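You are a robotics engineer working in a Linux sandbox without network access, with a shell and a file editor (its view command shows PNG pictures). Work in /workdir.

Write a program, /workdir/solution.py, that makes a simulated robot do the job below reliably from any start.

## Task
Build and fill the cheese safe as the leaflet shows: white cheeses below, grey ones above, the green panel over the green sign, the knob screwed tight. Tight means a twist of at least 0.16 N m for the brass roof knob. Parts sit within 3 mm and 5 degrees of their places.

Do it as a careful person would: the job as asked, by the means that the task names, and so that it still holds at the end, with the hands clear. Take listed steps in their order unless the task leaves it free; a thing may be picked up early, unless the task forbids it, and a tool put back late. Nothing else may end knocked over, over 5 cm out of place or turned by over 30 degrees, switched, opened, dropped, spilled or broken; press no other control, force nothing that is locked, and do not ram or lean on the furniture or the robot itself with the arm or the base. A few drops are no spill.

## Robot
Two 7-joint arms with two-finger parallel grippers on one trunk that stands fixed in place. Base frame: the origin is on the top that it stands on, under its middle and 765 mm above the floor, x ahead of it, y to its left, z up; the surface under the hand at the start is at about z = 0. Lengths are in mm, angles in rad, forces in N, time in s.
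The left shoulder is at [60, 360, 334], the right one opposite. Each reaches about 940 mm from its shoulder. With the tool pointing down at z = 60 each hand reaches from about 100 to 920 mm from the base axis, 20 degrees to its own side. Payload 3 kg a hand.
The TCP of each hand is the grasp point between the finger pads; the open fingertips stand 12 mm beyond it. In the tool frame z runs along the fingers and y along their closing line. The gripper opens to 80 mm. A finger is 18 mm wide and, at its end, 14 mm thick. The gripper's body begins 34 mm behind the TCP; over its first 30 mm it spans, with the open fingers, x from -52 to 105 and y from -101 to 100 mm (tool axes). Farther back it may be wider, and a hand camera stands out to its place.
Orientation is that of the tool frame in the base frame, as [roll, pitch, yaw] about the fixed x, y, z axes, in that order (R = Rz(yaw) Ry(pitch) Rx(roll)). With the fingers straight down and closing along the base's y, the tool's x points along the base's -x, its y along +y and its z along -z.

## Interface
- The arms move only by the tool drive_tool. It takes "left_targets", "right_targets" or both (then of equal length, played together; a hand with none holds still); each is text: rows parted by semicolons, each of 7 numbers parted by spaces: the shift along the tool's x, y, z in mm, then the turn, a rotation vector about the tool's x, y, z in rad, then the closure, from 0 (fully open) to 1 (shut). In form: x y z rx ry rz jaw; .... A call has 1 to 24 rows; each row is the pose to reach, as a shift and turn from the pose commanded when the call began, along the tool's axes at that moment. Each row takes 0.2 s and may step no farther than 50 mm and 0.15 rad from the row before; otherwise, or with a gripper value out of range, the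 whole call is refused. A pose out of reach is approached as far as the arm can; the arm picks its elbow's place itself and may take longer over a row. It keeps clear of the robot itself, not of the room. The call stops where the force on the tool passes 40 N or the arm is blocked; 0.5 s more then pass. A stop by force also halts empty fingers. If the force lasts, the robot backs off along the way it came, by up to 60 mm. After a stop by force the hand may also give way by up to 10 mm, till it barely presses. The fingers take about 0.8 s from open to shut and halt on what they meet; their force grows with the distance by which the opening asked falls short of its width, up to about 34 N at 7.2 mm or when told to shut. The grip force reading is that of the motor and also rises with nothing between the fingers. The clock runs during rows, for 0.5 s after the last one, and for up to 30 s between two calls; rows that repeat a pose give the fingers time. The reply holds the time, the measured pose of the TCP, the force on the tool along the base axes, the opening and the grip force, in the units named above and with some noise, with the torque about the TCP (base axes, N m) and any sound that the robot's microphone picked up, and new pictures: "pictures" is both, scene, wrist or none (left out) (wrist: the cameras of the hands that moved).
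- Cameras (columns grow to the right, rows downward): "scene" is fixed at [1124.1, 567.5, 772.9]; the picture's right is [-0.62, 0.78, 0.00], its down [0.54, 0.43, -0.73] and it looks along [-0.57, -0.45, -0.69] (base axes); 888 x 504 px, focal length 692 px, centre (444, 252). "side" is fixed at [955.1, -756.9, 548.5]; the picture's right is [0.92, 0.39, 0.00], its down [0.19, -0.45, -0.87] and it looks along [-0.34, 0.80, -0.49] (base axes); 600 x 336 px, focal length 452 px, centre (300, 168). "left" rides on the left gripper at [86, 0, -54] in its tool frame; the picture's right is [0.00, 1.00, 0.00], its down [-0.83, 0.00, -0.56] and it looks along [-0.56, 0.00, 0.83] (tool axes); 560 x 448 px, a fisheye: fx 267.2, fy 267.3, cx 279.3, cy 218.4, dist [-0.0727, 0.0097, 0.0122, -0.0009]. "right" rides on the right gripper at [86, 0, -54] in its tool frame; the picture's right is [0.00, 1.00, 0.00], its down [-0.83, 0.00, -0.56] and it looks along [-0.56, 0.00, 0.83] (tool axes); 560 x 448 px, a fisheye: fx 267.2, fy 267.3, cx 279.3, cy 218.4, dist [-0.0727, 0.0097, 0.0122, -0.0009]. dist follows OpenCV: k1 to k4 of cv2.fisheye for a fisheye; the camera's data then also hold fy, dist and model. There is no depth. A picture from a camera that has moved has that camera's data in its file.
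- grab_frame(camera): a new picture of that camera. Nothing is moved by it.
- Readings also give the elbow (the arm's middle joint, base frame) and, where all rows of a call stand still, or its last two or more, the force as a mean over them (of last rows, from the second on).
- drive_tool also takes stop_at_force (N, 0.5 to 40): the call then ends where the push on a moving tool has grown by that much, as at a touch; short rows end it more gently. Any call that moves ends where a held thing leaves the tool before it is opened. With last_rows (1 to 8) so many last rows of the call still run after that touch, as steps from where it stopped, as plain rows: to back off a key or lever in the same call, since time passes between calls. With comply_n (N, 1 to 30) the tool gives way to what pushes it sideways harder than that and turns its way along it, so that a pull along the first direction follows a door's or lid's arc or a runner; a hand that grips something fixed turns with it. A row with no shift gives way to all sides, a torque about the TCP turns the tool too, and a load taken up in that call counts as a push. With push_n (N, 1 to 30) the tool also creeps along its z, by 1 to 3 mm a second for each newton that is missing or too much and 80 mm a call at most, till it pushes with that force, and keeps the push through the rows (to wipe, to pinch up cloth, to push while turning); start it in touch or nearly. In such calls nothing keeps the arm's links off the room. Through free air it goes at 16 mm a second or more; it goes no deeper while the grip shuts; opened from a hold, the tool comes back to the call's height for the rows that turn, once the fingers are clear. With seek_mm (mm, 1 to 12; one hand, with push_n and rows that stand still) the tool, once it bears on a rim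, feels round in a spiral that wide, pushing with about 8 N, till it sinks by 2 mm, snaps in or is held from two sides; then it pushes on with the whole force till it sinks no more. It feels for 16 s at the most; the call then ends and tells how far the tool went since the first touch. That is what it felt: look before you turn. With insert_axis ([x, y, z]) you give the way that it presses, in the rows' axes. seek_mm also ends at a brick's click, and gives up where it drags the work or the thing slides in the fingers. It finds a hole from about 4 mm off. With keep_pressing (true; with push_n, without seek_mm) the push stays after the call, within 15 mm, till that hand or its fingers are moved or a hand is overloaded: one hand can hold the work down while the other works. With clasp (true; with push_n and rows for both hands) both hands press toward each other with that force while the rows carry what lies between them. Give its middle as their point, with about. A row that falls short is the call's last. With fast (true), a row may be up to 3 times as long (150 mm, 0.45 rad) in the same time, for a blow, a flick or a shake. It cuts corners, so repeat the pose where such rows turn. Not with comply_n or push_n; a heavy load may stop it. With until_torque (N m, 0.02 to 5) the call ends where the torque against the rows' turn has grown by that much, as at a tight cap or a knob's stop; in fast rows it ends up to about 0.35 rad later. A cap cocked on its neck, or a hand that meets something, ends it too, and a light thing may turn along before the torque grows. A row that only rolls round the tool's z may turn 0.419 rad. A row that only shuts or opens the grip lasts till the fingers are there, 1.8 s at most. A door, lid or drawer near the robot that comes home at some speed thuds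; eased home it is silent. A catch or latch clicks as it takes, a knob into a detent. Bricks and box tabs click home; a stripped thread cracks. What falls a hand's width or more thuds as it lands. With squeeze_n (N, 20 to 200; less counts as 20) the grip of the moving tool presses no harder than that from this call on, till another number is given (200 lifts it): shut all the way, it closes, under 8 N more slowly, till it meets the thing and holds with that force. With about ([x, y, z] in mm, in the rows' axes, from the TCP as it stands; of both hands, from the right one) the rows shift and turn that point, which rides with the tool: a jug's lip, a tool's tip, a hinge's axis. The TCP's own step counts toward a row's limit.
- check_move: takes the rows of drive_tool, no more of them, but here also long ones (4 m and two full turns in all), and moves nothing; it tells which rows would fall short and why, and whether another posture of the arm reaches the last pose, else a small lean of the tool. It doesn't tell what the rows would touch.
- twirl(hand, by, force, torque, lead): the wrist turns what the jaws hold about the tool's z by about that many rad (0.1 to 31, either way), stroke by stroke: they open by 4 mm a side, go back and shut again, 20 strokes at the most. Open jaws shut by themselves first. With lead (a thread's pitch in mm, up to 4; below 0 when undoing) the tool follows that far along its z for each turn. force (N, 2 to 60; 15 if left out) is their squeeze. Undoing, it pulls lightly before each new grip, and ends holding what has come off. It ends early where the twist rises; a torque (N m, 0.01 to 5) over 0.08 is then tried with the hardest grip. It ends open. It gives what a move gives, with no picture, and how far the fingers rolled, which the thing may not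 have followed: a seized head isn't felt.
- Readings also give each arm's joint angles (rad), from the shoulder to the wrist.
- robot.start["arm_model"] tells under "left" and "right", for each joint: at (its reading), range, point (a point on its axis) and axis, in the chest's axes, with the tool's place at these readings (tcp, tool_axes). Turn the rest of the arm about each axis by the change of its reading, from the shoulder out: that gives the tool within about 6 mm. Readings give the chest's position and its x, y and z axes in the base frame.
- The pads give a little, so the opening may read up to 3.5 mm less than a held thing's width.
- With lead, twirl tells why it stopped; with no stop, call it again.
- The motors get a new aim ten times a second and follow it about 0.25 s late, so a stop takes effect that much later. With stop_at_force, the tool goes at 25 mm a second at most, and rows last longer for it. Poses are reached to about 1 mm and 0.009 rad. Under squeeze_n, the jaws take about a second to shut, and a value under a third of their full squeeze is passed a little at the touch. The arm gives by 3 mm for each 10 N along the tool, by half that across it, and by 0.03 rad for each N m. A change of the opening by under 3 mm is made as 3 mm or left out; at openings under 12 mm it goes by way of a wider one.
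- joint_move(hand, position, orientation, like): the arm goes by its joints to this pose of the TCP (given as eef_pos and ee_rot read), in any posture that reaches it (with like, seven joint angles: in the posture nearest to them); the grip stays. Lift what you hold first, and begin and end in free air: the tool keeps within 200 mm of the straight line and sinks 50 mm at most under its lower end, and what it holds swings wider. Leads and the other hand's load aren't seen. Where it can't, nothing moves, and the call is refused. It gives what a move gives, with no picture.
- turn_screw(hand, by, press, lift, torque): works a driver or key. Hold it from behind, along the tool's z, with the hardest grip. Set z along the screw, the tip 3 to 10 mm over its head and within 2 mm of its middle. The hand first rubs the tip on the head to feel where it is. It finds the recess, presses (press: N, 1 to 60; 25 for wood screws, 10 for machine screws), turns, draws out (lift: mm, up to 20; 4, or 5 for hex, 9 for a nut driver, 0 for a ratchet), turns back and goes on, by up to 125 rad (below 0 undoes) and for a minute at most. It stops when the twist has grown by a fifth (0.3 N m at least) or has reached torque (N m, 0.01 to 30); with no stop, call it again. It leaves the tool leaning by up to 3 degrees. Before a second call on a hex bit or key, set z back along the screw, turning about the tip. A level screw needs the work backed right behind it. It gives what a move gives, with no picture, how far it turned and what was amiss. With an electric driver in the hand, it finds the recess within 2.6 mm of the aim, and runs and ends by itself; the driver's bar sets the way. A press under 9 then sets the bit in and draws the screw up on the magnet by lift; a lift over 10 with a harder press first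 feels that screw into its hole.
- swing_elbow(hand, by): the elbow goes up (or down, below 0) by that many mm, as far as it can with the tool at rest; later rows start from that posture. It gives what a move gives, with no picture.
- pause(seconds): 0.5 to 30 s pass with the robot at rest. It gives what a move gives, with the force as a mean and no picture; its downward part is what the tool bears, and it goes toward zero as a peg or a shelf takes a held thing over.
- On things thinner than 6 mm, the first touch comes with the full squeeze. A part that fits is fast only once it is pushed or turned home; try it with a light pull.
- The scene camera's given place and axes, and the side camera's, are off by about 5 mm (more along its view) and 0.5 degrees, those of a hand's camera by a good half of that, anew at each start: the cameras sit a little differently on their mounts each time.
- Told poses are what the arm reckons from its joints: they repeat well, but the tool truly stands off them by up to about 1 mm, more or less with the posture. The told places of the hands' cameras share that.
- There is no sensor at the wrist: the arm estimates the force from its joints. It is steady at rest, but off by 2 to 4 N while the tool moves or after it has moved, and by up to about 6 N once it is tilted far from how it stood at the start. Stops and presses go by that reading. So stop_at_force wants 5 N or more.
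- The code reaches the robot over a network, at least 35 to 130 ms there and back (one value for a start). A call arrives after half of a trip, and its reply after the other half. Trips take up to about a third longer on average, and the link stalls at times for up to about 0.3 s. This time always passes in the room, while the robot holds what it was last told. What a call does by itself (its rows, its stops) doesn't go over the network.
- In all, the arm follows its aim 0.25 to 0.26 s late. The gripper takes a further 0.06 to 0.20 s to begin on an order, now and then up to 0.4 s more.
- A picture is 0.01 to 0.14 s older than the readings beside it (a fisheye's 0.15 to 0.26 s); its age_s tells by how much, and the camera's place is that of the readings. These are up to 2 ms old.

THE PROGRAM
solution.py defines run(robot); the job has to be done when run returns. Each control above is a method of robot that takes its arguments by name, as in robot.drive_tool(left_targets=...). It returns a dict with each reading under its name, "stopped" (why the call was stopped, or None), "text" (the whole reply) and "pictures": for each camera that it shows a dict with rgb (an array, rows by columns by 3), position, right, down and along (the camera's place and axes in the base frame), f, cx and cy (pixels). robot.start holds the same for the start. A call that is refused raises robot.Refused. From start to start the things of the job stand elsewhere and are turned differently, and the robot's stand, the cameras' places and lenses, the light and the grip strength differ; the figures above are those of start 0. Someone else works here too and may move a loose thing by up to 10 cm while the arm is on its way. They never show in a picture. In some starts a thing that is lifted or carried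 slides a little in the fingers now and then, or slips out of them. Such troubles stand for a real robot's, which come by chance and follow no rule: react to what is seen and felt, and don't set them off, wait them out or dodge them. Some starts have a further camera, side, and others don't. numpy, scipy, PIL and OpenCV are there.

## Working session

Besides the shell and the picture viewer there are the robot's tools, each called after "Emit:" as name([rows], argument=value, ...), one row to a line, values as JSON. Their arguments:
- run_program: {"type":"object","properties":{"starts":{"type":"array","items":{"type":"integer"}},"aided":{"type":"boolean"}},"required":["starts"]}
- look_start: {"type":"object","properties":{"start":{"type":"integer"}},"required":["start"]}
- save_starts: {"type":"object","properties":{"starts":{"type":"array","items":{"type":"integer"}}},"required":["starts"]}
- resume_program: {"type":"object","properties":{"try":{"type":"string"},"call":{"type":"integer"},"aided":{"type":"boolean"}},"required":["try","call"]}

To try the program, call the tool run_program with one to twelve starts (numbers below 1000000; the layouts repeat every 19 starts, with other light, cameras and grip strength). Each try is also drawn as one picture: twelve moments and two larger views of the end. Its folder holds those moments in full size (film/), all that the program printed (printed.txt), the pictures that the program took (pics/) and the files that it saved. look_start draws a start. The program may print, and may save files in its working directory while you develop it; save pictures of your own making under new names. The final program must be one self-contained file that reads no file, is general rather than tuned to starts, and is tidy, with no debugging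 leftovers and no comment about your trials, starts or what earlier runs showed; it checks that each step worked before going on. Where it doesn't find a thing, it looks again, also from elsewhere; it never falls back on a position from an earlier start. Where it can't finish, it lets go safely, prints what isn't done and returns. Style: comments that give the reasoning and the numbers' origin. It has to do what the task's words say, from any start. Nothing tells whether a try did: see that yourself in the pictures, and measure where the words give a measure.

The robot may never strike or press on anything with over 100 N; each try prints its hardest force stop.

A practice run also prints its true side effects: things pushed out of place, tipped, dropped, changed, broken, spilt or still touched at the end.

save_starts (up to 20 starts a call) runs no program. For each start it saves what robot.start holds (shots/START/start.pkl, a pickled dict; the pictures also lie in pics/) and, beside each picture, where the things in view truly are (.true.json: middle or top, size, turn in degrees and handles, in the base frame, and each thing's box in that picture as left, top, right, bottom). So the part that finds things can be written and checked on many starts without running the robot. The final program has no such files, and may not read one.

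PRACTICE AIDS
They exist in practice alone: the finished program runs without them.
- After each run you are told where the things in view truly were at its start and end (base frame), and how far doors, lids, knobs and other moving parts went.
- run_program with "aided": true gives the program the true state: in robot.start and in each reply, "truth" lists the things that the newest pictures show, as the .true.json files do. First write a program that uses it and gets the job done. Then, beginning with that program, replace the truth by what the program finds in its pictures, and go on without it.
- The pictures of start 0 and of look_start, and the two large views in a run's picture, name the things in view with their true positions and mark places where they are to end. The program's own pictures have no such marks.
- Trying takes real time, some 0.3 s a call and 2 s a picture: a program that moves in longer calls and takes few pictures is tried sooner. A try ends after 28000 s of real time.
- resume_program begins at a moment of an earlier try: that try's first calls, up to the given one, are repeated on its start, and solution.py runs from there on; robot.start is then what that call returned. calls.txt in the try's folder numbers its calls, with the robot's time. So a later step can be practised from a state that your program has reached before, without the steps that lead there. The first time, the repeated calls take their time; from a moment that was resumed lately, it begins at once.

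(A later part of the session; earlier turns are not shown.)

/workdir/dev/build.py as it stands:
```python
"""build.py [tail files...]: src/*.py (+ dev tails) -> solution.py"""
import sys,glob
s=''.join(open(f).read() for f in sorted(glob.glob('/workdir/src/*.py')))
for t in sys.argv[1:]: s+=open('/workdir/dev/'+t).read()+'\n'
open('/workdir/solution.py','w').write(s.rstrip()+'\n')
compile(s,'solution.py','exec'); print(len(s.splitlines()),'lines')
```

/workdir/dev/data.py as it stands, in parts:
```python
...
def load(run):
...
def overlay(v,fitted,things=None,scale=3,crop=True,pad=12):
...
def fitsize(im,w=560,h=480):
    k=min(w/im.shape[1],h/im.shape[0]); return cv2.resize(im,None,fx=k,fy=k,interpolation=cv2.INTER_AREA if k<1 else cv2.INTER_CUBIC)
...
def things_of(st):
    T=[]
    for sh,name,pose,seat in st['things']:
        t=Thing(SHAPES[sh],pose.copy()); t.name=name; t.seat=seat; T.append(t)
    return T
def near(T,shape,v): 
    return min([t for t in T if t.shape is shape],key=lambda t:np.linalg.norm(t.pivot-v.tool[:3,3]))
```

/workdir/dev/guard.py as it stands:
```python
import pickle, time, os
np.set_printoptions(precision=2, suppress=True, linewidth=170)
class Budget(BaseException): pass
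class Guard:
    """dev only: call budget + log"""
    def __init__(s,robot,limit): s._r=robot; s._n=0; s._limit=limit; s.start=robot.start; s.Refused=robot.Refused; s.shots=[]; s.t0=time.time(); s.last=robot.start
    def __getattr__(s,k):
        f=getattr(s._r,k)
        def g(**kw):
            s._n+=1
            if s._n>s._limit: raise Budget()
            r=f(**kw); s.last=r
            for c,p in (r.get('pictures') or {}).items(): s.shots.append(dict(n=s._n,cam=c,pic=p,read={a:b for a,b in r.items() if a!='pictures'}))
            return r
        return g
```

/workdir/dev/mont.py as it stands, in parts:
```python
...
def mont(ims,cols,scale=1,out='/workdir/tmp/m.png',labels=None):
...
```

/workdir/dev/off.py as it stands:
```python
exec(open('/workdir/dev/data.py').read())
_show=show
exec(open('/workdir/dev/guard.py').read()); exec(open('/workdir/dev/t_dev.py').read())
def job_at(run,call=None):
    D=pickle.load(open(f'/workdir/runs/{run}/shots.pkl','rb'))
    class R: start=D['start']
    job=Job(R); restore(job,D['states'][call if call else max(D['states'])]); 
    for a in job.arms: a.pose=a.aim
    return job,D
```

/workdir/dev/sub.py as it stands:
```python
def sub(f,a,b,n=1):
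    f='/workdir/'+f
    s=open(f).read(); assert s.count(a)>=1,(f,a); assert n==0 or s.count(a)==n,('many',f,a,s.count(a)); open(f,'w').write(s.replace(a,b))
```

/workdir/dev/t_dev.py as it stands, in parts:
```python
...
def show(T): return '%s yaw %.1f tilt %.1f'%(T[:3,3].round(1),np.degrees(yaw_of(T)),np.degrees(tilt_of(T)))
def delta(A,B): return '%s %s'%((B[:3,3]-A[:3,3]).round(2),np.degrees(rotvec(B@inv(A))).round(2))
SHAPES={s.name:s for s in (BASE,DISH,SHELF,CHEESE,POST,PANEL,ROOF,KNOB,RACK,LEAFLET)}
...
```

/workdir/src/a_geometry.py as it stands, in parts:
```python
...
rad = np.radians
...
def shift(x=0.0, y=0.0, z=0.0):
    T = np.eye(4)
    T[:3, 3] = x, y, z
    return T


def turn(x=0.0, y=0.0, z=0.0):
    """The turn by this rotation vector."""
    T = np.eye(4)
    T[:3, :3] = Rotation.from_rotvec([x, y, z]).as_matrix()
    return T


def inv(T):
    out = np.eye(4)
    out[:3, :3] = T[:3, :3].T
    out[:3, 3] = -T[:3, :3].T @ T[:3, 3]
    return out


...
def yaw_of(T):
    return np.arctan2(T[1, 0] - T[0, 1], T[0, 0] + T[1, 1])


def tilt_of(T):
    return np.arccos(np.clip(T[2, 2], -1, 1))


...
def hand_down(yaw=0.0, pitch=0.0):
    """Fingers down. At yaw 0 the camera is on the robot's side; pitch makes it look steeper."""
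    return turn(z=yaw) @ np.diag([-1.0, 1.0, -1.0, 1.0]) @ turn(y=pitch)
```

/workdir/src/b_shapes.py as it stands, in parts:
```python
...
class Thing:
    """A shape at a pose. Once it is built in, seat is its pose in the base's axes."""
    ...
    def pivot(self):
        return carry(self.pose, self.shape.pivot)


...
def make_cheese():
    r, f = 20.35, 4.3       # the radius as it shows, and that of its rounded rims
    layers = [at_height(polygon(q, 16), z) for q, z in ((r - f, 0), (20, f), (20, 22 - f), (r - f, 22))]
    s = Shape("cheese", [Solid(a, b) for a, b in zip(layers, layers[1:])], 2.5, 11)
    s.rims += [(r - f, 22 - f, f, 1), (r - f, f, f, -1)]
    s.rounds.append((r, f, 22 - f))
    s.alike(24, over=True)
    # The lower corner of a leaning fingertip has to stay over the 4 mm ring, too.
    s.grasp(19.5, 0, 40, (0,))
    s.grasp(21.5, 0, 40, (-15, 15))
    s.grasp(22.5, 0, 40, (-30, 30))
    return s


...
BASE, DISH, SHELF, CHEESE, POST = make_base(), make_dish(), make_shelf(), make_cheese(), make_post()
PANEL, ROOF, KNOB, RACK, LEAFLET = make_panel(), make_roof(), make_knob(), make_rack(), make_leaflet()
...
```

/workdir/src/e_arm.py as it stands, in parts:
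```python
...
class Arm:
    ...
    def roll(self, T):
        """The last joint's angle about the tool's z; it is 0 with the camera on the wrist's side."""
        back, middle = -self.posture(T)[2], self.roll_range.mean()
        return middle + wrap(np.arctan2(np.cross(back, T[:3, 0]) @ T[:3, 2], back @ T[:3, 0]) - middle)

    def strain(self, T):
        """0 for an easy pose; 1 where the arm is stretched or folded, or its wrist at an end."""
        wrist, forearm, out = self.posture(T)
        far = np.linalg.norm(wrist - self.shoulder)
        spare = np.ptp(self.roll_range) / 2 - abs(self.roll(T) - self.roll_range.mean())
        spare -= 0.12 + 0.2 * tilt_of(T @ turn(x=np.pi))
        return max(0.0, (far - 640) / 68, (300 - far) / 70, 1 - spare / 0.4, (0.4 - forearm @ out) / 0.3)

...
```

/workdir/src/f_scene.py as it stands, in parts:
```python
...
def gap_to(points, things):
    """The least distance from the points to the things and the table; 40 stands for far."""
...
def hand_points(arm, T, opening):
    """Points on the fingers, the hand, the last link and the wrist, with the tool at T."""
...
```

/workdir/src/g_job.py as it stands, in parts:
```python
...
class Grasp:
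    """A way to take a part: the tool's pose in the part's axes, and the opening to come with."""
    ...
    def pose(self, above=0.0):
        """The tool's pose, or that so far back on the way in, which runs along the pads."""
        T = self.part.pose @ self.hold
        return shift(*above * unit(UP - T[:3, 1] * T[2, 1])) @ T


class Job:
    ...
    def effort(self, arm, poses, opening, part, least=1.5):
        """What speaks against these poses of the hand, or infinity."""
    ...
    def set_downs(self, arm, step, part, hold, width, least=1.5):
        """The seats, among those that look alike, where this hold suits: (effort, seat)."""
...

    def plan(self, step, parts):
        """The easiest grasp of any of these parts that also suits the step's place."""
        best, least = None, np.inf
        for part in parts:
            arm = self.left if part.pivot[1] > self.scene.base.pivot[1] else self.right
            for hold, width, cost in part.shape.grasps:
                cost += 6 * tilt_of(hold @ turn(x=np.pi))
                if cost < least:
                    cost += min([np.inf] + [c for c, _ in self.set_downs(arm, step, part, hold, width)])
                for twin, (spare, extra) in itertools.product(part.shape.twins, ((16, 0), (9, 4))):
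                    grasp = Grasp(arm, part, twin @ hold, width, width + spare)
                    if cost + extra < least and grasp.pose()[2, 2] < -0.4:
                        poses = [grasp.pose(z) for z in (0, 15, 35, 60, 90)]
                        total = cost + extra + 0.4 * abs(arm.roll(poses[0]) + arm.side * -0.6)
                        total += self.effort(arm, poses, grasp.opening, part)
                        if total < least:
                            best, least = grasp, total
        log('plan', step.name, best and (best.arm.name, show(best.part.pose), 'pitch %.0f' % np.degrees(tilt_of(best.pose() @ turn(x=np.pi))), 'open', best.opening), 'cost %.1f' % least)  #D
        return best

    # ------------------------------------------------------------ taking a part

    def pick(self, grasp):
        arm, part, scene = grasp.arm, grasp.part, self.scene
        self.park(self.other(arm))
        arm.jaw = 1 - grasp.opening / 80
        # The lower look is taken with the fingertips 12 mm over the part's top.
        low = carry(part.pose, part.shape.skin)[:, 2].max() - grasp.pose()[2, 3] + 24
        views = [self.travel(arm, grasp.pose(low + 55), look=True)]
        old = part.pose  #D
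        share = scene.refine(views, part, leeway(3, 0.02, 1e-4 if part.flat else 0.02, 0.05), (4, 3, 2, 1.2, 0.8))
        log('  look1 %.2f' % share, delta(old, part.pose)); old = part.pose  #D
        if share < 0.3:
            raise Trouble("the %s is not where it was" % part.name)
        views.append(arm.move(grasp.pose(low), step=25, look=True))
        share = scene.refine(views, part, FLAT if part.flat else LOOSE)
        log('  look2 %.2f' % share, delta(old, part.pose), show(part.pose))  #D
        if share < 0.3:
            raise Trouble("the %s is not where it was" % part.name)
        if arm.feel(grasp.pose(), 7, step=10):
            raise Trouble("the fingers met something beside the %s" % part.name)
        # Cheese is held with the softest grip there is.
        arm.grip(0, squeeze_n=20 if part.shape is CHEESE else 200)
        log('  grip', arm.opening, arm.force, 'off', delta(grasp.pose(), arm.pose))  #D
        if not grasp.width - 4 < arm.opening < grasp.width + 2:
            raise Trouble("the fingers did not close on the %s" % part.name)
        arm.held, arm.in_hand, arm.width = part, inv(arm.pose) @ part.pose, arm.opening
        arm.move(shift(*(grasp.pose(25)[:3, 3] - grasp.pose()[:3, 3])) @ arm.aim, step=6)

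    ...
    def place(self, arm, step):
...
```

```bash
cd /workdir && python - <<'E'
exec(open('dev/sub.py').read())
s=open('src/g_job.py').read()
a=s.index("    def plan(self, step, parts):"); b=s.index("    # ------------------------------------------------------------ taking a part")
s=s[:a]+'''    def plan(self, step, parts):
        """The easiest grasp of any of these parts that also suits the step's place."""
        ways = []
        for part, arm in itertools.product(parts, self.arms):
            for (kind, (hold, width, cost)), twin in itertools.product(enumerate(part.shape.grasps), part.shape.twins):
                for spare, extra in ((16, 0), (9, 4)):
                    grasp = Grasp(arm, part, twin @ hold, width, width + spare)
                    T = grasp.pose()
                    if T[2, 2] < -0.4 and arm.strain(T) < 1:
                        ease = cost + extra + 6 * tilt_of(T @ turn(x=np.pi)) + 0.4 * abs(arm.roll(T) - 0.6 * arm.side)
                        ways.append((ease + 4 * (arm.side * (part.pivot[1] - self.scene.base.pivot[1]) < 0), kind, grasp))
        best, least, ends = None, np.inf, {}
        for ease, kind, grasp in sorted(ways, key=lambda way: way[0]):
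            arm, part = grasp.arm, grasp.part
            if ease < least and (arm, kind) not in ends:
                ends[arm, kind] = min([np.inf] + [c for c, _ in self.set_downs(arm, step, part, grasp.hold, grasp.width)])
            if ease < least and ease + ends[arm, kind] < least:
                poses = [grasp.pose(z) for z in (0, 15, 35, 60, 90)]
                total = ease + ends[arm, kind] + self.effort(arm, poses, grasp.opening, part)
                if total < least:
                    best, least = grasp, total
        log('plan', step.name, best and (best.arm.name, show(best.part.pose), 'hand', show(best.pose() @ inv(hand_down())), 'roll %.2f' % best.arm.roll(best.pose()), 'open', best.opening), 'cost %.1f' % least)  #D
        return best

'''+s[b:]
open('src/g_job.py','w').write(s)
sub('src/b_shapes.py',"    s.grasp(22.5, 0, 40, (-30, 30))\n","    s.grasp(22.5, 0, 40, (-30, 30, 45))\n")
E
cat >> dev/off.py <<'E'
def layout(n):
    """a Job with the true things of layout n"""
    st=pickle.load(open(f'/workdir/shots/{n}/start.pkl','rb'))
    class R: start=st
    job=Job(R); T={}
    for f in glob.glob(f'/workdir/shots/{n}/pics/*.true.json'):
        for t in json.load(open(f))['things']: T[(t['name'],tuple(t['centre']))]=t
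    for (name,c),t in T.items():
        k=name.split()[-1]; sh=SHAPES[k]; th=Thing(sh,shift(*c)@turn(z=rad(t['yaw']))@shift(z=-t['size'][2]/2))
        if k=='cheese': th.name='white cheese' if 'white' in name else 'grey cheese'
        if k=='panel': th.name='green panel' if 'green' in name else 'plain panel'
        job.scene.things.append(th)
    sc=job.scene; sc.base=sc.parts(BASE)[0]
    P=sc.parts(POST); m=np.mean([p.pose[:3,3] for p in P],0)
    rack=Thing(RACK,shift(m[0],m[1],0)@turn(z=yaw_of(sc.parts(PANEL)[0].pose)-np.pi/2)); sc.things.append(rack)
    L=pickle.load(open('/workdir/tmp/leaf.pkl','rb')); l,k=L.get(n,(shift(355,55),L[4][1]))
    sc.things+=[Thing(LEAFLET,l),Thing(KNOB,k)]
    return job
E
cat > tmp/t.py <<'E'
exec(open('/workdir/dev/off.py').read())
log=lambda *a:None
for n in map(int,sys.argv[1:]):
    job=layout(n); t0=time.time(); row=[]
    for step in job.steps:
        parts=[t for t in job.scene.things if t.name==step.name and t.seat is None]
        g=job.plan(step,parts)
        if g is None: row.append('**%s NONE %s**'%(step.name,[p.pivot[:2] for p in parts])); p=parts[0]; seat=step.seat
        else:
            p=g.part; c,seat=min(job.set_downs(g.arm,step,p,g.hold,g.width),key=lambda o:o[0])
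            things=[t for t in job.scene.things if t is not p]
            gap=min(gap_to(hand_points(g.arm,g.pose(z),g.opening),things) for z in (0,15,35,60,90))
            row.append('%s:%s p%.0f g%.0f s%.1f e%.0f'%(step.name[:2],g.arm.name[0],np.degrees(tilt_of(g.pose()@turn(x=np.pi))),gap,g.arm.strain(g.pose()),c))
        p.seat=seat; p.pose=job.scene.base.pose@seat
    print(n,'%.0fs'%(time.time()-t0),' | '.join(row),flush=True)
E
(timeout 550 python tmp/t.py 0 1 2 3 4 5 6 7 8 > tmp/a.txt 2>&1 &); timeout 550 python tmp/t.py 9 10 11 12 13 15 16 17 18 > tmp/b.txt 2>&1; sleep 5; cat tmp/a.txt tmp/b.txt
```

```text
0 6s di:r p0 g17 s0.0 e0 | wh:l p0 g8 s0.0 e2 | wh:l p45 g7 s0.0 e2 | sh:r p0 g40 s0.0 e0 | gr:l p15 g5 s0.0 e2 | gr:l p45 g6 s0.0 e2 | po:l p0 g7 s0.0 e0 | po:l p0 g7 s0.0 e0 | po:l p0 g7 s0.0 e0 | po:l p0 g29 s0.2 e0 | pl:l p0 g27 s0.0 e0 | pl:l p0 g27 s0.0 e0 | pl:l p0 g40 s0.3 e0 | gr:l p0 g40 s0.0 e0 | ro:l p0 g36 s0.0 e0 | kn:r p2 g21 s0.0 e0
1 7s di:r p0 g6 s0.0 e0 | wh:l p45 g7 s0.0 e2 | wh:l p45 g6 s0.0 e2 | sh:r p0 g40 s0.0 e0 | gr:l p45 g7 s0.0 e2 | gr:l p45 g7 s0.0 e2 | po:l p0 g7 s0.0 e0 | po:l p0 g7 s0.0 e0 | po:l p0 g17 s0.0 e0 | po:l p0 g30 s0.2 e0 | pl:l p0 g27 s0.0 e0 | pl:l p0 g27 s0.0 e0 | pl:l p0 g40 s0.3 e0 | gr:l p0 g40 s0.0 e0 | ro:r p0 g37 s0.7 e0 | kn:r p0 g4 s0.3 e0
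2 8s di:r p0 g6 s0.0 e0 | wh:l p45 g7 s0.0 e2 | wh:l p45 g7 s0.1 e2 | sh:r p0 g40 s0.0 e0 | gr:l p45 g5 s0.0 e2 | gr:r p0 g2 s0.2 e2 | po:l p0 g7 s0.0 e0 | po:l p0 g7 s0.0 e0 | po:l p0 g7 s0.0 e0 | po:l p0 g29 s0.2 e0 | pl:l p0 g27 s0.0 e0 | pl:l p0 g27 s0.0 e0 | pl:l p0 g40 s0.3 e0 | gr:l p0 g40 s0.0 e0 | ro:l p0 g37 s0.3 e0 | kn:r p0 g18 s0.3 e0
3 8s di:r p0 g6 s0.0 e0 | wh:l p30 g4 s0.0 e2 | wh:l p45 g3 s0.0 e2 | sh:r p0 g40 s0.0 e0 | gr:l p45 g7 s0.0 e2 | gr:l p45 g7 s0.4 e2 | po:l p0 g7 s0.0 e0 | po:l p0 g7 s0.0 e0 | po:l p0 g7 s0.1 e0 | po:l p15 g7 s0.0 e0 | pl:l p0 g27 s0.0 e0 | pl:l p0 g27 s0.2 e0 | pl:l p15 g40 s0.3 e0 | gr:l p0 g40 s0.0 e0 | ro:r p0 g37 s0.8 e0 | kn:r p1 g3 s0.6 e0
4 7s di:r p0 g6 s0.0 e0 | wh:l p15 g4 s0.2 e2 | wh:l p0 g5 s0.6 e2 | sh:r p0 g40 s0.0 e0 | gr:l p45 g7 s0.0 e2 | gr:l p45 g4 s0.4 e2 | po:l p15 g13 s0.0 e0 | po:l p0 g7 s0.0 e0 | po:l p0 g7 s0.0 e0 | po:l p0 g7 s0.0 e0 | pl:l p0 g27 s0.0 e0 | pl:l p0 g27 s0.0 e0 | pl:l p0 g40 s0.3 e0 | gr:l p0 g40 s0.0 e1 | ro:r p0 g37 s0.8 e0 | kn:r p0 g18 s0.4 e0
5 7s di:r p0 g6 s0.0 e0 | wh:l p30 g4 s0.0 e2 | wh:l p45 g7 s0.0 e2 | sh:r p0 g40 s0.0 e0 | gr:l p30 g7 s0.0 e2 | gr:l p45 g7 s0.0 e2 | po:l p0 g6 s0.0 e0 | po:l p0 g6 s0.0 e0 | po:l p0 g6 s0.1 e0 | po:l p15 g6 s0.0 e0 | pl:l p0 g27 s0.0 e0 | pl:l p0 g27 s0.2 e0 | pl:l p15 g40 s0.3 e0 | gr:l p0 g40 s0.0 e0 | ro:l p0 g37 s0.0 e0 | kn:r p0 g18 s0.2 e0
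6 6s di:r p0 g16 s0.0 e0 | wh:l p15 g7 s0.0 e2 | wh:l p45 g4 s0.0 e2 | sh:r p0 g40 s0.0 e0 | gr:l p0 g5 s0.3 e2 | gr:l p30 g7 s0.0 e2 | po:l p0 g7 s0.0 e0 | po:l p0 g7 s0.0 e0 | po:l p0 g17 s0.1 e0 | po:l p15 g7 s0.0 e0 | pl:l p0 g27 s0.0 e0 | pl:l p0 g27 s0.2 e0 | pl:l p15 g40 s0.3 e0 | gr:l p0 g40 s0.0 e0 | ro:r p0 g37 s0.8 e0 | kn:r p0 g18 s0.6 e0
7 7s di:r p0 g16 s0.0 e0 | wh:l p30 g4 s0.0 e2 | wh:l p45 g7 s0.0 e2 | sh:r p0 g40 s0.0 e0 | gr:l p45 g7 s0.0 e2 | gr:l p30 g4 s0.1 e2 | po:l p0 g7 s0.0 e0 | po:l p0 g7 s0.0 e0 | po:l p0 g7 s0.0 e0 | po:l p0 g7 s0.2 e0 | pl:l p0 g27 s0.0 e0 | pl:l p0 g27 s0.0 e0 | pl:l p0 g40 s0.3 e0 | gr:l p0 g40 s0.0 e0 | ro:r p0 g35 s0.9 e0 | kn:r p0 g6 s0.5 e0
8 7s di:r p0 g16 s0.0 e0 | wh:l p15 g4 s0.0 e2 | wh:l p45 g7 s0.0 e2 | sh:r p0 g40 s0.0 e0 | gr:l p45 g6 s0.0 e2 | gr:r p0 g7 s0.2 e2 | po:l p0 g7 s0.0 e0 | po:l p0 g7 s0.0 e0 | po:l p0 g7 s0.0 e0 | po:l p0 g29 s0.2 e0 | pl:l p0 g27 s0.0 e0 | pl:l p0 g27 s0.0 e0 | pl:l p0 g40 s0.3 e0 | gr:l p0 g40 s0.0 e0 | ro:r p0 g37 s0.6 e0 | kn:r p1 g21 s0.3 e0
9 7s di:r p0 g6 s0.0 e0 | wh:l p45 g7 s0.0 e2 | wh:l p45 g6 s0.0 e2 | sh:r p0 g40 s0.0 e0 | gr:l p15 g5 s0.0 e2 | gr:l p45 g7 s0.0 e2 | po:l p0 g7 s0.0 e0 | po:l p0 g7 s0.0 e0 | po:l p0 g7 s0.1 e0 | po:l p15 g6 s0.0 e0 | pl:l p0 g27 s0.0 e0 | pl:l p0 g27 s0.2 e0 | pl:l p15 g40 s0.3 e0 | gr:l p0 g40 s0.0 e0 | ro:l p0 g34 s0.3 e0 | **knob NONE [array([ 530.5 , -166.48])]**
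10 8s di:r p0 g6 s0.0 e0 | wh:l p15 g3 s0.0 e2 | wh:l p45 g2 s0.0 e2 | sh:r p0 g40 s0.0 e0 | gr:l p45 g7 s0.0 e2 | gr:l p45 g4 s0.0 e2 | po:l p0 g7 s0.0 e0 | po:l p0 g7 s0.0 e0 | po:l p0 g7 s0.0 e0 | po:l p0 g29 s0.2 e0 | pl:l p0 g27 s0.0 e0 | pl:l p0 g27 s0.0 e0 | pl:l p0 g40 s0.3 e0 | gr:l p0 g40 s0.0 e0 | ro:r p0 g37 s0.9 e0 | kn:r p1 g3 s0.0 e0
11 6s di:r p0 g6 s0.0 e0 | wh:l p15 g4 s0.0 e2 | wh:l p45 g7 s0.0 e2 | sh:r p0 g40 s0.0 e0 | gr:l p30 g7 s0.0 e2 | gr:l p45 g7 s0.0 e2 | po:l p0 g7 s0.0 e0 | po:l p0 g7 s0.0 e0 | po:l p0 g7 s0.0 e0 | po:l p0 g7 s0.2 e0 | pl:l p0 g27 s0.0 e0 | pl:l p0 g27 s0.0 e0 | pl:l p0 g40 s0.3 e0 | gr:l p0 g40 s0.0 e0 | ro:r p0 g36 s0.7 e0 | kn:r p0 g18 s0.4 e0
12 7s di:r p0 g8 s0.0 e0 | wh:l p30 g4 s0.1 e2 | wh:l p45 g7 s0.0 e2 | sh:r p0 g40 s0.0 e0 | gr:l p45 g7 s0.0 e2 | **grey cheese NONE [array([490., 418.])]** | po:l p0 g7 s0.0 e0 | po:l p0 g7 s0.0 e0 | po:l p0 g7 s0.0 e0 | po:l p0 g7 s0.2 e0 | pl:l p0 g27 s0.0 e0 | pl:l p0 g27 s0.0 e0 | pl:l p0 g40 s0.3 e0 | gr:l p0 g40 s0.0 e0 | ro:l p0 g35 s0.6 e0 | kn:r p0 g18 s0.4 e0
13 9s di:r p0 g6 s0.0 e0 | wh:l p30 g4 s0.1 e2 | wh:l p45 g7 s0.0 e2 | sh:r p0 g40 s0.0 e0 | gr:l p45 g7 s0.3 e2 | **grey cheese NONE [array([604., 246.])]** | po:l p0 g7 s0.0 e0 | po:l p0 g7 s0.0 e0 | po:l p0 g7 s0.0 e0 | po:l p0 g7 s0.2 e0 | pl:l p0 g27 s0.0 e0 | pl:l p0 g27 s0.0 e0 | pl:l p0 g40 s0.3 e0 | gr:l p0 g40 s0.0 e0 | ro:r p0 g37 s0.9 e0 | kn:r p0 g18 s0.4 e0
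15 7s di:r p0 g9 s0.0 e0 | wh:l p45 g7 s0.1 e2 | wh:l p45 g6 s0.0 e2 | sh:r p0 g40 s0.0 e0 | gr:l p45 g7 s0.0 e2 | gr:l p45 g7 s0.0 e2 | po:l p0 g7 s0.0 e0 | po:l p0 g7 s0.0 e0 | po:l p0 g7 s0.0 e0 | po:l p0 g29 s0.2 e0 | pl:l p0 g27 s0.0 e0 | pl:l p0 g27 s0.0 e0 | pl:l p0 g40 s0.3 e0 | gr:l p0 g40 s0.0 e0 | ro:r p0 g37 s0.5 e0 | kn:r p0 g18 s0.4 e0
16 7s di:r p0 g10 s0.0 e0 | wh:l p45 g7 s0.0 e2 | wh:l p45 g7 s0.1 e2 | sh:r p0 g40 s0.0 e0 | gr:l p45 g5 s0.0 e2 | gr:l p45 g5 s0.0 e2 | po:l p0 g7 s0.0 e0 | po:l p0 g7 s0.0 e0 | po:l p0 g7 s0.0 e0 | po:l p0 g29 s0.2 e0 | pl:l p0 g27 s0.0 e0 | pl:l p0 g27 s0.0 e0 | pl:l p0 g40 s0.3 e0 | gr:l p0 g40 s0.0 e0 | ro:l p0 g37 s0.5 e0 | kn:r p0 g18 s0.4 e0
17 8s di:r p0 g16 s0.0 e0 | wh:l p30 g4 s0.1 e2 | **white cheese NONE [array([524., 248.])]** | sh:r p0 g40 s0.0 e0 | gr:l p15 g7 s0.3 e2 | gr:l p15 g2 s0.0 e2 | po:l p0 g7 s0.0 e0 | po:l p0 g7 s0.0 e0 | po:l p0 g7 s0.0 e0 | po:l p0 g7 s0.2 e0 | pl:l p0 g27 s0.0 e0 | pl:l p0 g27 s0.0 e0 | pl:l p0 g40 s0.3 e0 | gr:l p0 g40 s0.0 e0 | ro:l p0 g35 s0.9 e0 | kn:r p0 g5 s0.4 e0
18 7s di:r p0 g10 s0.0 e0 | wh:l p45 g7 s0.0 e2 | wh:l p45 g7 s0.1 e2 | sh:r p0 g40 s0.0 e0 | gr:l p45 g7 s0.0 e2 | gr:l p45 g6 s0.0 e2 | po:l p0 g7 s0.0 e0 | po:l p0 g7 s0.0 e0 | po:l p0 g7 s0.0 e0 | po:l p0 g29 s0.2 e0 | pl:l p0 g27 s0.0 e0 | pl:l p0 g27 s0.0 e0 | pl:l p0 g40 s0.3 e0 | gr:l p0 g40 s0.0 e0 | ro:l p0 g35 s0.6 e0 | kn:r p0 g18 s0.4 e0
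```

```bash
cd /workdir && python - <<'E'
exec(open('dev/sub.py').read())
sub('src/b_shapes.py',"(-30, 30, 45))","(-30, 30, 38, 45))")
sub('src/g_job.py',"log('  grip', arm.opening, arm.force, 'off', delta(grasp.pose(), arm.pose))  #D","log('  grip', arm.opening, arm.force, 'off', delta(grasp.pose(), arm.pose), 'elbow', arm.reply[arm.name + '_elbow'], 'j7 %.2f' % arm.reply[arm.name + '_joint angles'][6])  #D")
E
python dev/build.py guard.py t_dev.py
```

```text
1451 lines
```

Emit:
resume_program(try="009_start21", call=52)

```text
start 21: the program ran to its end; ended at 280 s after 64 calls; force stops 0; side effects: garde shelf is still touched; picture: runs/013_start21/film.png
truly, at the start (base frame, mm): cheese safe base middle [517.0, 66.0, 14.0], turned 95.0 degrees; goat cheese dish middle [674.0, -198.0, 26.0], turned 89.0 degrees; cheese safe shelf middle [653.0, -337.0, 48.0], turned 89.0 degrees; white goat cheese middle [684.0, 245.0, 19.0], turned 89.0 degrees; white goat cheese middle [524.0, 248.0, 19.0], turned 89.0 degrees; ash goat cheese middle [604.0, 246.0, 19.0], turned 89.0 degrees; ash goat cheese middle [354.0, 313.0, 11.0], turned -162.0 degrees; grooved corner post middle [685.0, 304.0, 66.0], turned 89.0 degrees; grooved corner post middle [605.0, 306.0, 66.0], turned 89.0 degrees; grooved corner post middle [525.0, 308.0, 66.0], turned 89.0 degrees; grooved corner post middle [445.0, 310.0, 66.0], turned 89.0 degrees; plain gauze panel middle [447.0, 413.0, 55.0], turned 89.0 degrees; plain gauze panel middle [527.0, 412.0, 55.0], turned 89.0 degrees; plain gauze panel middle [687.0, 408.0, 55.0], turned 89.0 degrees; green gauze panel middle [607.0, 410.0, 55.0], turned 89.0 degrees; cheese safe roof middle [436.0, -278.0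, 36.0], turned 84.0 degrees
truly, at the end (base frame, mm): cheese safe base middle [520.0, 57.0, 14.0], turned 97.0 degrees; goat cheese dish middle [520.0, 57.0, 41.0], turned 97.0 degrees; cheese safe shelf middle [520.0, 63.0, 67.0], turned 94.0 degrees; white goat cheese middle [523.0, 28.0, 42.0], turned 65.0 degrees; white goat cheese middle [517.0, 86.0, 42.0], turned -51.0 degrees; ash goat cheese middle [604.0, 246.0, 19.0], turned 89.0 degrees; ash goat cheese middle [354.0, 313.0, 11.0], turned -162.0 degrees; grooved corner post middle [685.0, 304.0, 66.0], turned 89.0 degrees; grooved corner post middle [605.0, 306.0, 66.0], turned 89.0 degrees; grooved corner post middle [525.0, 308.0, 66.0], turned 89.0 degrees; grooved corner post middle [445.0, 310.0, 66.0], turned 89.0 degrees; plain gauze panel middle [447.0, 413.0, 55.0], turned 89.0 degrees; plain gauze panel middle [527.0, 412.0, 55.0], turned 89.0 degrees; plain gauze panel middle [687.0, 408.0, 55.0], turned 89.0 degrees; green gauze panel middle [607.0, 410.0, 55.0], turned 89.0 degrees; cheese safe roof middle [436.0, -278.0, 36.0], turned 84.0 degrees
   8. ] yaw 88.7 tilt 0.0', 'hand', '[ 653.4 -337.2   78.5] yaw -1.3 tilt 0.0', 'roll 0.06', 'open', 28) cost 0.3
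  look1 0.59 [0.62 0.12 0.01] [0.   0.   0.05]
  look2 0.57 [0.01 0.15 0.02] [0.   0.   0.05] [ 654. -337.    8.] yaw 88.8 tilt 0.0
  grip 11.9 [-0.5  1.5 -1.8] off [-0.81 -0.22 -0.83] [-0.03  0.4  -0.25] elbow [290.2, -335.0, 564.1] j7 -0.00
  held 0.60 [-0.73 -0.07  0.01] [ 0.3   1.12 -0.09] free [-0.65 -0.15  0.39] [ 0.27  0.83 -0.18]
  safe 0.70 [-0.05 -0.54 -0.39] [-0.02 -0.05  0.14] z 0.34 tilt 0.13
  held 0.63 [ 0.15 -0.02  0.01] [-0.02 -0.1   0.02] free [ 0.2  -0.1   0.36] [-0.07 -0.33 -0.04]
  safe 0.61 [ 0.59  0.37 -0.06] [-0.01 -0.01  0.11] z 0.27 tilt 0.12
  settled [-0.38  0.07 10.18] [-0.02  0.48 -0.21]
    to 5.0: h 5.4 False [-0.7 -2.1  0.2] [-0.08  0.07  5.38] [-
    to 3.0: h 3.1 False [-0.9 -2.3  0.6] [0.01 0.14 3.08] [ 0.0
    to -4.0: h 2.7 True [-0.8 -2.4  2.1] [-0.02  0.44  2.68] [ 
  held 0.53 [-0.16 -0.13  0.01] [-0.12  0.06 -0.09] free [ 0.19 -0.12  0.67] [-0.1  -0.58 -0.16]
  safe 0.57 [-0.1  -0.13 -0.31] [-0.05  0.05  0.01] z -0.04 tilt 0.09
  blocked at [0.16 0.32 3.19] [-0.11  0.71 -0.19]
  seek  [-0.86 -1.14  4.31] [ 0.57 -0.26  0.22] [-0.2  1.1  0.9]
    to 3.0: h 4.0 False [-0.6  0.8  2.6] [-1.02 -1.11  4.  ] [ 
    to -4.0: h 3.6 True [-0.4  0.3  1.7] [-0.71 -0.95  3.6 ] [ 
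  settled [ 0.    0.04 10.61] [ 0.55 -0.15  0.22]
    to 5.0: h 4.7 False [-1.8  0.   1.1] [ 0.   -0.06  4.71] [ 
    to 3.0: h 3.9 False [-0.8 -0.9  1.7] [-0.22 -0.21  3.9 ] [ 
    to -4.0: h 3.1 True [-0.8 -1.2  1. ] [-0.11 -0.24  3.1 ] [0
  held 0.52 [-0.95  0.07  0.01] [0.09 0.79 0.13] free [-0.36 -0.1   0.89] [-0.02 -0.12 -0.06]
  safe 0.58 [-0.74 -0.65  0.07] [-0.04  0.08  0.16] z 0.04 tilt 0.15
  blocked at [-0.3   0.58  3.34] [0.55 0.78 0.19]
  seek  [ 1.49 -6.61  3.05] [0.62 0.05 1.11] [-0.1 -3.2  2.1]
    to 3.0: h 3.0 False [ 0.  -3.1  2.1] [ 1.39 -6.61  3.05] [0
    to -4.0: h 2.5 True [-0.2 -1.9  2.8] [ 1.33 -6.38  2.54] [0
  settled [ 0.07  0.13 10.94] [0.5  0.15 0.59]
    to 5.0: h 7.0 False [ 0.6 -0.9  6. ] [0.64 0.71 7.05] [0.72
  held 0.54 [-1.25 -0.16  0.02] [-0.21  1.26 -0.26] free [-1.07 -0.14  1.22] [-0.12  0.47 -0.17]
  safe 0.26 [-0.21  1.9   0.3 ] [0.03 0.03 0.63] z 0.34 tilt 0.18
  blocked at [-0.37 -1.26  6.67] [ 0.55  1.29 -0.3 ]
  seek  [ 3.46 -3.83  6.16] [ 0.11  1.35 -2.84] [0.3 1.5 7.1]
    to 5.0: h 6.1 True [1.3 0.6 0.7] [ 2.86 -4.23  6.16] [ 
TROUBLE Trouble('the shelf does not go in') call 116
real 234
.
```

```bash
cd /workdir && head -24 runs/013_start21/printed.txt
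```

```text
=== step 1 white cheese call 52 t 112 real 0
plan white cheese ('left', '[683.9 244.2   8. ] yaw 0.1 tilt 0.0', 'hand', '[683.9 244.2  30.5] yaw -44.9 tilt 30.0', 'roll 0.40', 'open', 56) cost 5.5
  look1 0.89 [0.26 0.25 0.  ] [-0.  0. -0.]
  look2 0.92 [ 0.05 -0.09  0.  ] [-0.  0. -0.] [684.2 244.4   8. ] yaw 0.1 tilt 0.0
  grip 38.6 [-0.1  1.7 -0.9] off [-0.77 -0.67  0.2 ] [-0.04  0.07  0.19] elbow [374.9, 369.0, 421.1] j7 -0.15
  held 0.84 [-0.76 -0.21 -0.  ] [-0.29  0.08 -0.  ] free [-0.74 -0.46 -0.33] [-1.26  0.27 -0.  ]
  safe 0.74 [0.64 0.1  0.25] [-0.06  0.16 -0.02] z 0.25 tilt 0.17
  settled [-0.54  0.02  7.03] [-0.12 -0.03 -0.  ]
    to 0.3: h 1.6 False [-0.2  1.   0.7] [-0.34 -0.18  1.63] [ 
  safe 0.72 [-0.36 -0.08  0.16] [0.08 0.06 0.04] z 0.40 tilt 0.22
  check 0.87 [-0.44 -0.09  1.42] [-0.05  0.25 -0.  ]
=== step 2 white cheese call 64 t 142 real 32
plan white cheese ('left', '[524.2 247.8   8. ] yaw -3.8 tilt 0.0', 'hand', '[524.2 247.8  30.5] yaw -108.8 tilt 45.0', 'roll 0.51', 'open', 56) cost 5.9
  look1 0.93 [-0.34 -0.32  0.  ] [-0. -0. -0.]
  look2 0.95 [-0.04  0.09 -0.  ] [-0.  0.  0.] [523.8 247.5   8. ] yaw -3.8 tilt 0.0
  grip 38.6 [ 0.1  1.7 -2.1] off [-0.82 -0.93 -0.3 ] [-0.23 -0.08 -0.06] elbow [313.9, 373.0, 538.0] j7 -0.36
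  held 0.74 [ 0.21  0.17 -0.01] [-0.7  -0.18  0.  ] free [ 0.16  0.15 -0.56] [-1.24 -0.19  0.01]
  safe 0.76 [-0.41  0.22  0.26] [ 0.1  -0.12 -0.05] z 0.66 tilt 0.16
  settled [-0.1  -0.14  6.16] [-0.25 -0.16  0.12]
    to 0.3: h 1.2 False [ 0.6 -0.5  3.4] [-0.29  0.14  1.16] [ 
  safe 0.75 [0.02 0.16 0.07] [ 0.03 -0.02 -0.05] z 0.73 tilt 0.16
  check 0.91 [ 0.07 -0.    0.79] [0.2  0.01 0.  ]
=== step 3 shelf call 76 t 173 real 68
plan shelf ('right', '[ 653.4 -337.2    8. ] yaw 88.7 tilt 0.0', 'hand', '[ 653.4 -337.2   78.5] yaw -1.3 tilt 0.0', 'roll 0.06', 'open', 28) cost 0.3
```

View /workdir/runs/013_start21/film.png

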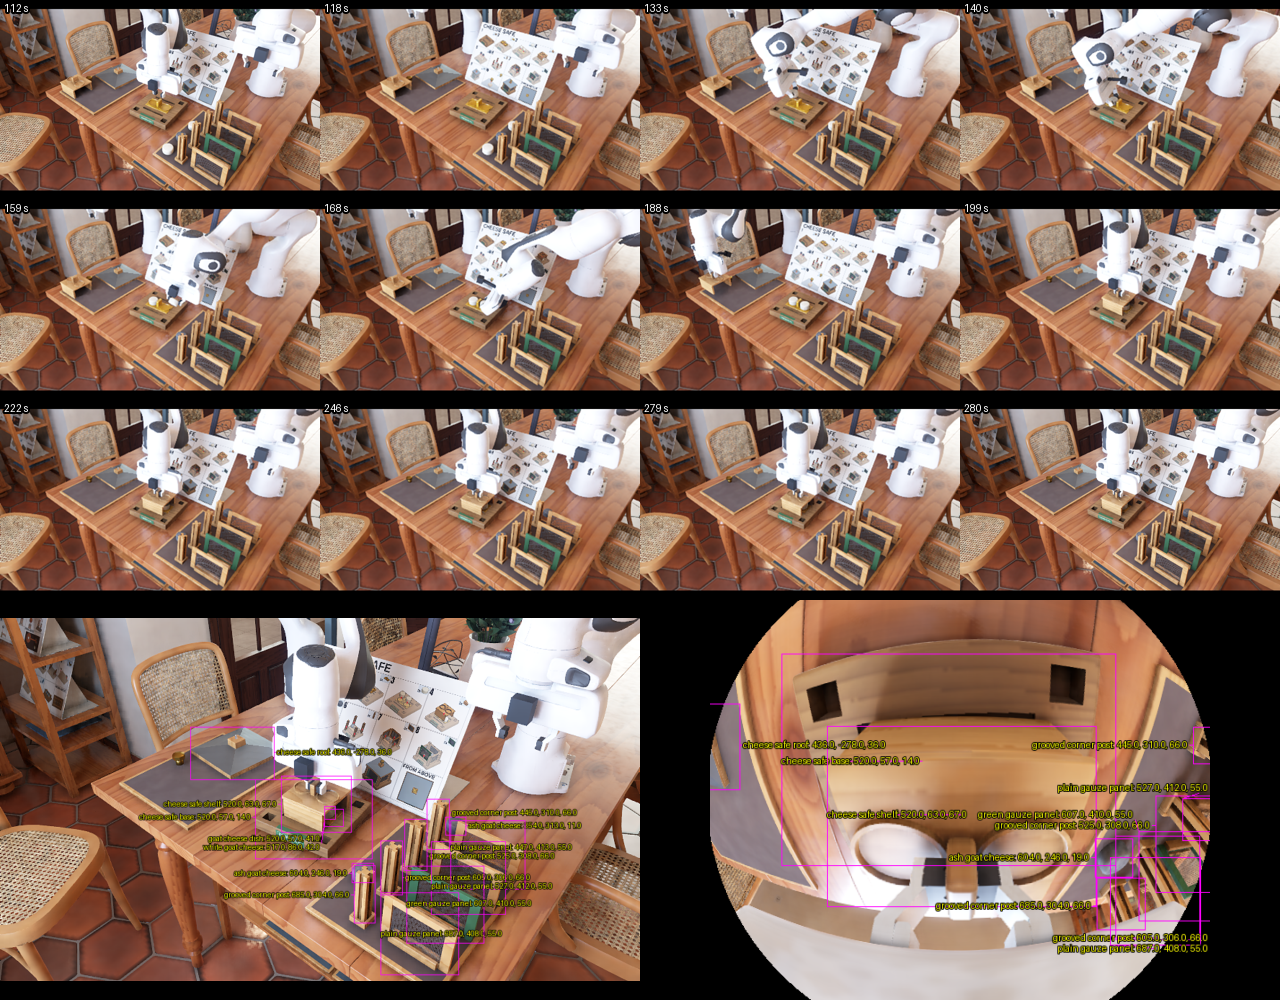

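```bash
cd /workdir && cat dev/dims.py | head -70; cat > tmp/t.py <<'E'
exec(open('/workdir/dev/off.py').read())
ims=[]
for run,ns in (('009_start21',None),('013_start21',None)):
    V,truth,D=load(run)
    print([(s['n'],s['cam'][0]) for s in D['shots']])
V,_,D=load('009_start21'); V2,_,D2=load('013_start21')
def get(V,D,n):
    s=[s for s in D['shots'] if s['n']==n][0]; return [v for v in V if v.n==n][0],things_of(s['state'])
E
python tmp/t.py
```

```text
import sys; sys.path.insert(0,'/workdir/dev')
from vis import *
for f in ('a_geometry','b_shapes','c_sight'): exec(open(f'/workdir/src/{f}.py').read())
HAND=[box(-18,18,-101,101,-50,-34),box(-31,31,-101,101,-112,-50)]
def fingers(op):
    return [s for g in (-1,1) for s in (box(-9.5,9.5,*sorted((g*op/2,g*(op/2+15))),-6,12.5),box(-11,11,*sorted((g*(op/2+3),g*(op/2+27))),-34,-6))]
def tool(r,h):
    T=np.eye(4); T[:3,:3]=Rot.from_euler('xyz',r[h+'_ee_rot']).as_matrix(); T[:3,3]=r[h+'_eef_pos']; return T
def campose(p):
    T=np.eye(4); u,_,vt=np.linalg.svd(np.array([p['right'],p['down'],p['along']]).T); T[:3,:3]=u@vt; T[:3,3]=p['position']; return T
NOM=np.eye(4); NOM[:3,:3]=np.array([[0,1,0],[-np.cos(.598),0,-np.sin(.598)],[-np.sin(.598),0,np.cos(.598)]]).T; NOM[:3,3]=86,0,-54.8
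def mkview(s,usetool=False,mount=None):
    h=s['cam']; p=s['pic']; T=campose(p)
    if h in('left','right'):
        Tt=tool(s['read'],h)
        if usetool: T=Tt@NOM
        if mount is not None: T=T@mount[h]
    v=View(p,h,T)
    if h in('left','right'): v.blockers=[(HAND+fingers(s['read'][h+'_opening']),Tt)]; v.tool=Tt
    return v
def overlay(v,fitted,things=None,scale=3,crop=True,pad=12):
    im=cv2.resize(v.rgb[...,::-1].astype(np.uint8),None,fx=scale,fy=scale,interpolation=cv2.INTER_CUBIC); U=[]
    for t in fitted:
        tr=Trace(v,t,list(things or [])+[x for x in fitted if x not in (things or [])],4)
        if not len(tr.local): continue
        w=tr.pull(0.9)[1]; U.append(tr.uv)
        for uv,k in zip(tr.uv,w):
            cv2.circle(im,tuple(np.round(((uv+.5)*scale-.5)*16).astype(int)),18,(0,255,0) if k>.3 else (255,0,255),-1,cv2.LINE_AA,4)
    if crop and U:
        U=np.vstack(U); a=np.maximum(U.min(0)-pad,0).astype(int)*scale; b=(U.max(0)+pad).astype(int)*scale
        im=im[a[1]:b[1],a[0]:b[0]]
    return im
def fitsize(im,w=560,h=480):
    k=min(w/im.shape[1],h/im.shape[0]); return cv2.resize(im,None,fx=k,fy=k,interpolation=cv2.INTER_AREA if k<1 else cv2.INTER_CUBIC)
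def show(T): return '%s yaw %.2f tilt %.2f'%(T[:3,3],np.degrees(yaw_of(T)),np.degrees(tilt_of(T)))
def measure(groups,build,par,freepar,lee,vlee=None,sig=(2.5,1.5,1,.8,.8,.8),parsd=3):
    """groups: list of (views, pose). Joint fit of dims, poses, views."""
    par=dict(par); th=[Thing(build(par),T.copy()) for _,T in groups]
    views=[v for g,_ in groups for v in g]
    n=len(freepar)+6*len(th)+6*len(views); vlee=FIXED if vlee is None else vlee
    stiff=1/np.concatenate([np.full(len(freepar),parsd*1.)]+[lee]*len(th)+[vlee]*len(views))**2; moved=np.zeros(n)
    for sigma in sig:
      for it in range(3):
        sh=build(par); N=np.diag(stiff); b=-stiff*moved
        alt=[]
        for k in freepar:
            for e in (1e-3,-1e-3):
                s2=build({**par,k:par[k]+e})
                if len(s2.points)==len(sh.points): break
            alt.append((s2,e))
        for gi,(t,(g,_)) in enumerate(zip(th,groups)):
            t.shape=sh
            for v in g:
                tr=Trace(v,t,[t],np.ceil(2.5*sigma+2))
                if not len(tr.local): continue
                way,tot,P,uv=tr.pull(sigma); G=tr.gradient(P,uv)
                eye=carry(inv(t.pose),v.eye); allp=sh.edges_from(eye)[0]
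                idx=np.argmin(np.linalg.norm(tr.local[:,None]-allp[None],axis=2),1)
                J=np.zeros((len(way),n))
                for k,(s2,e) in enumerate(alt):
                    a2=s2.edges_from(eye)[0]
                    if len(a2)==len(allp): J[:,k]=(((a2-allp)[idx]/e)@t.pose[:3,:3].T*G).sum(1)
                o=len(freepar)+6*gi; R=t.pose[:3,:3]
                J[:,o:o+6]=np.c_[G@R,np.cross(P-t.pose[:3,3],G)@R]
                o=len(freepar)+6*len(th)+6*views.index(v); R=v.pose[:3,:3]
                J[:,o:o+6]=-np.c_[G@R,np.cross(P-v.eye,G)@R]
                w=tr.weight*tot/(tot+.15)/max(sigma,1)**2
                N+=J.T@(J*w[:,None]); b+=J.T@(way*w)
        s=np.linalg.solve(N,b); moved+=s
        for k,nm in enumerate(freepar): par[nm]+=s[k]
[(2, 'r'), (4, 'r'), (6, 'r'), (8, 'r'), (10, 'l'), (12, 'l'), (14, 'l'), (17, 'l'), (19, 'l'), (21, 'l'), (25, 'r'), (27, 'r'), (29, 'r'), (32, 'r'), (34, 'r'), (40, 'r'), (42, 'r'), (52, 'r')]
[(54, 'l'), (55, 'l'), (59, 'l'), (64, 'l'), (65, 'l'), (66, 'l'), (71, 'l'), (76, 'l'), (78, 'r'), (79, 'r'), (83, 'r'), (84, 'r'), (93, 'r'), (104, 'r'), (114, 'r')]
```

```bash
cd /workdir && cat >> dev/off.py <<'E'
_C={}
def shot(run,n):
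    """view n of a run (with the mounts of that time) and the things as they were believed before it was used"""
    if run not in _C: _C[run]=load(run)
    V,_,D=_C[run]; s=[s for s in D['shots'] if s['n']==n][0]
    return [v for v in V if v.n==n][0],things_of(s['state'])
def crop(v,box,scale=4):
    x0,y0,x1,y1=box; return cv2.resize(v.rgb[y0:y1,x0:x1,::-1].astype(np.uint8),None,fx=scale,fy=scale,interpolation=cv2.INTER_CUBIC)
E
cat dev/mont.py; cat > tmp/t.py <<'E'
exec(open('/workdir/dev/off.py').read())
ims=[]
for run,n,sh in (('009_start21',34,DISH),('009_start21',52,DISH),('013_start21',79,SHELF),('013_start21',84,SHELF)):
    v,T=shot(run,n); t=near(T,sh,v)
    ims.append(fitsize(overlay(v,[t],T,scale=4,pad=20),800,600))
mont(ims,2)
E
python tmp/t.py
```

```text
import sys, cv2, numpy as np
def mont(ims,cols,scale=1,out='/workdir/tmp/m.png',labels=None):
    ims=[cv2.imread(i) if isinstance(i,str) else i for i in ims]
    ims=[cv2.resize(i,None,fx=scale,fy=scale,interpolation=cv2.INTER_CUBIC if scale>=1 else cv2.INTER_AREA) for i in ims]
    H=max(i.shape[0] for i in ims); W=max(i.shape[1] for i in ims)
    rows=(len(ims)+cols-1)//cols
    g=np.zeros((rows*H,cols*W,3),np.uint8)
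    for k,i in enumerate(ims):
        if i.ndim==2: i=cv2.cvtColor(i,cv2.COLOR_GRAY2BGR)
        g[k//cols*H:k//cols*H+i.shape[0],k%cols*W:k%cols*W+i.shape[1]]=i
        if labels: cv2.putText(g,str(labels[k]),(k%cols*W+4,k//cols*H+16),0,.55,(0,255,0),2)
    cv2.imwrite(out,g)
if __name__=='__main__':
    import os
    fs=sys.argv[3:]
    mont(fs,int(sys.argv[1]),float(sys.argv[2]),labels=[os.path.basename(f)[:-4] for f in fs])
```

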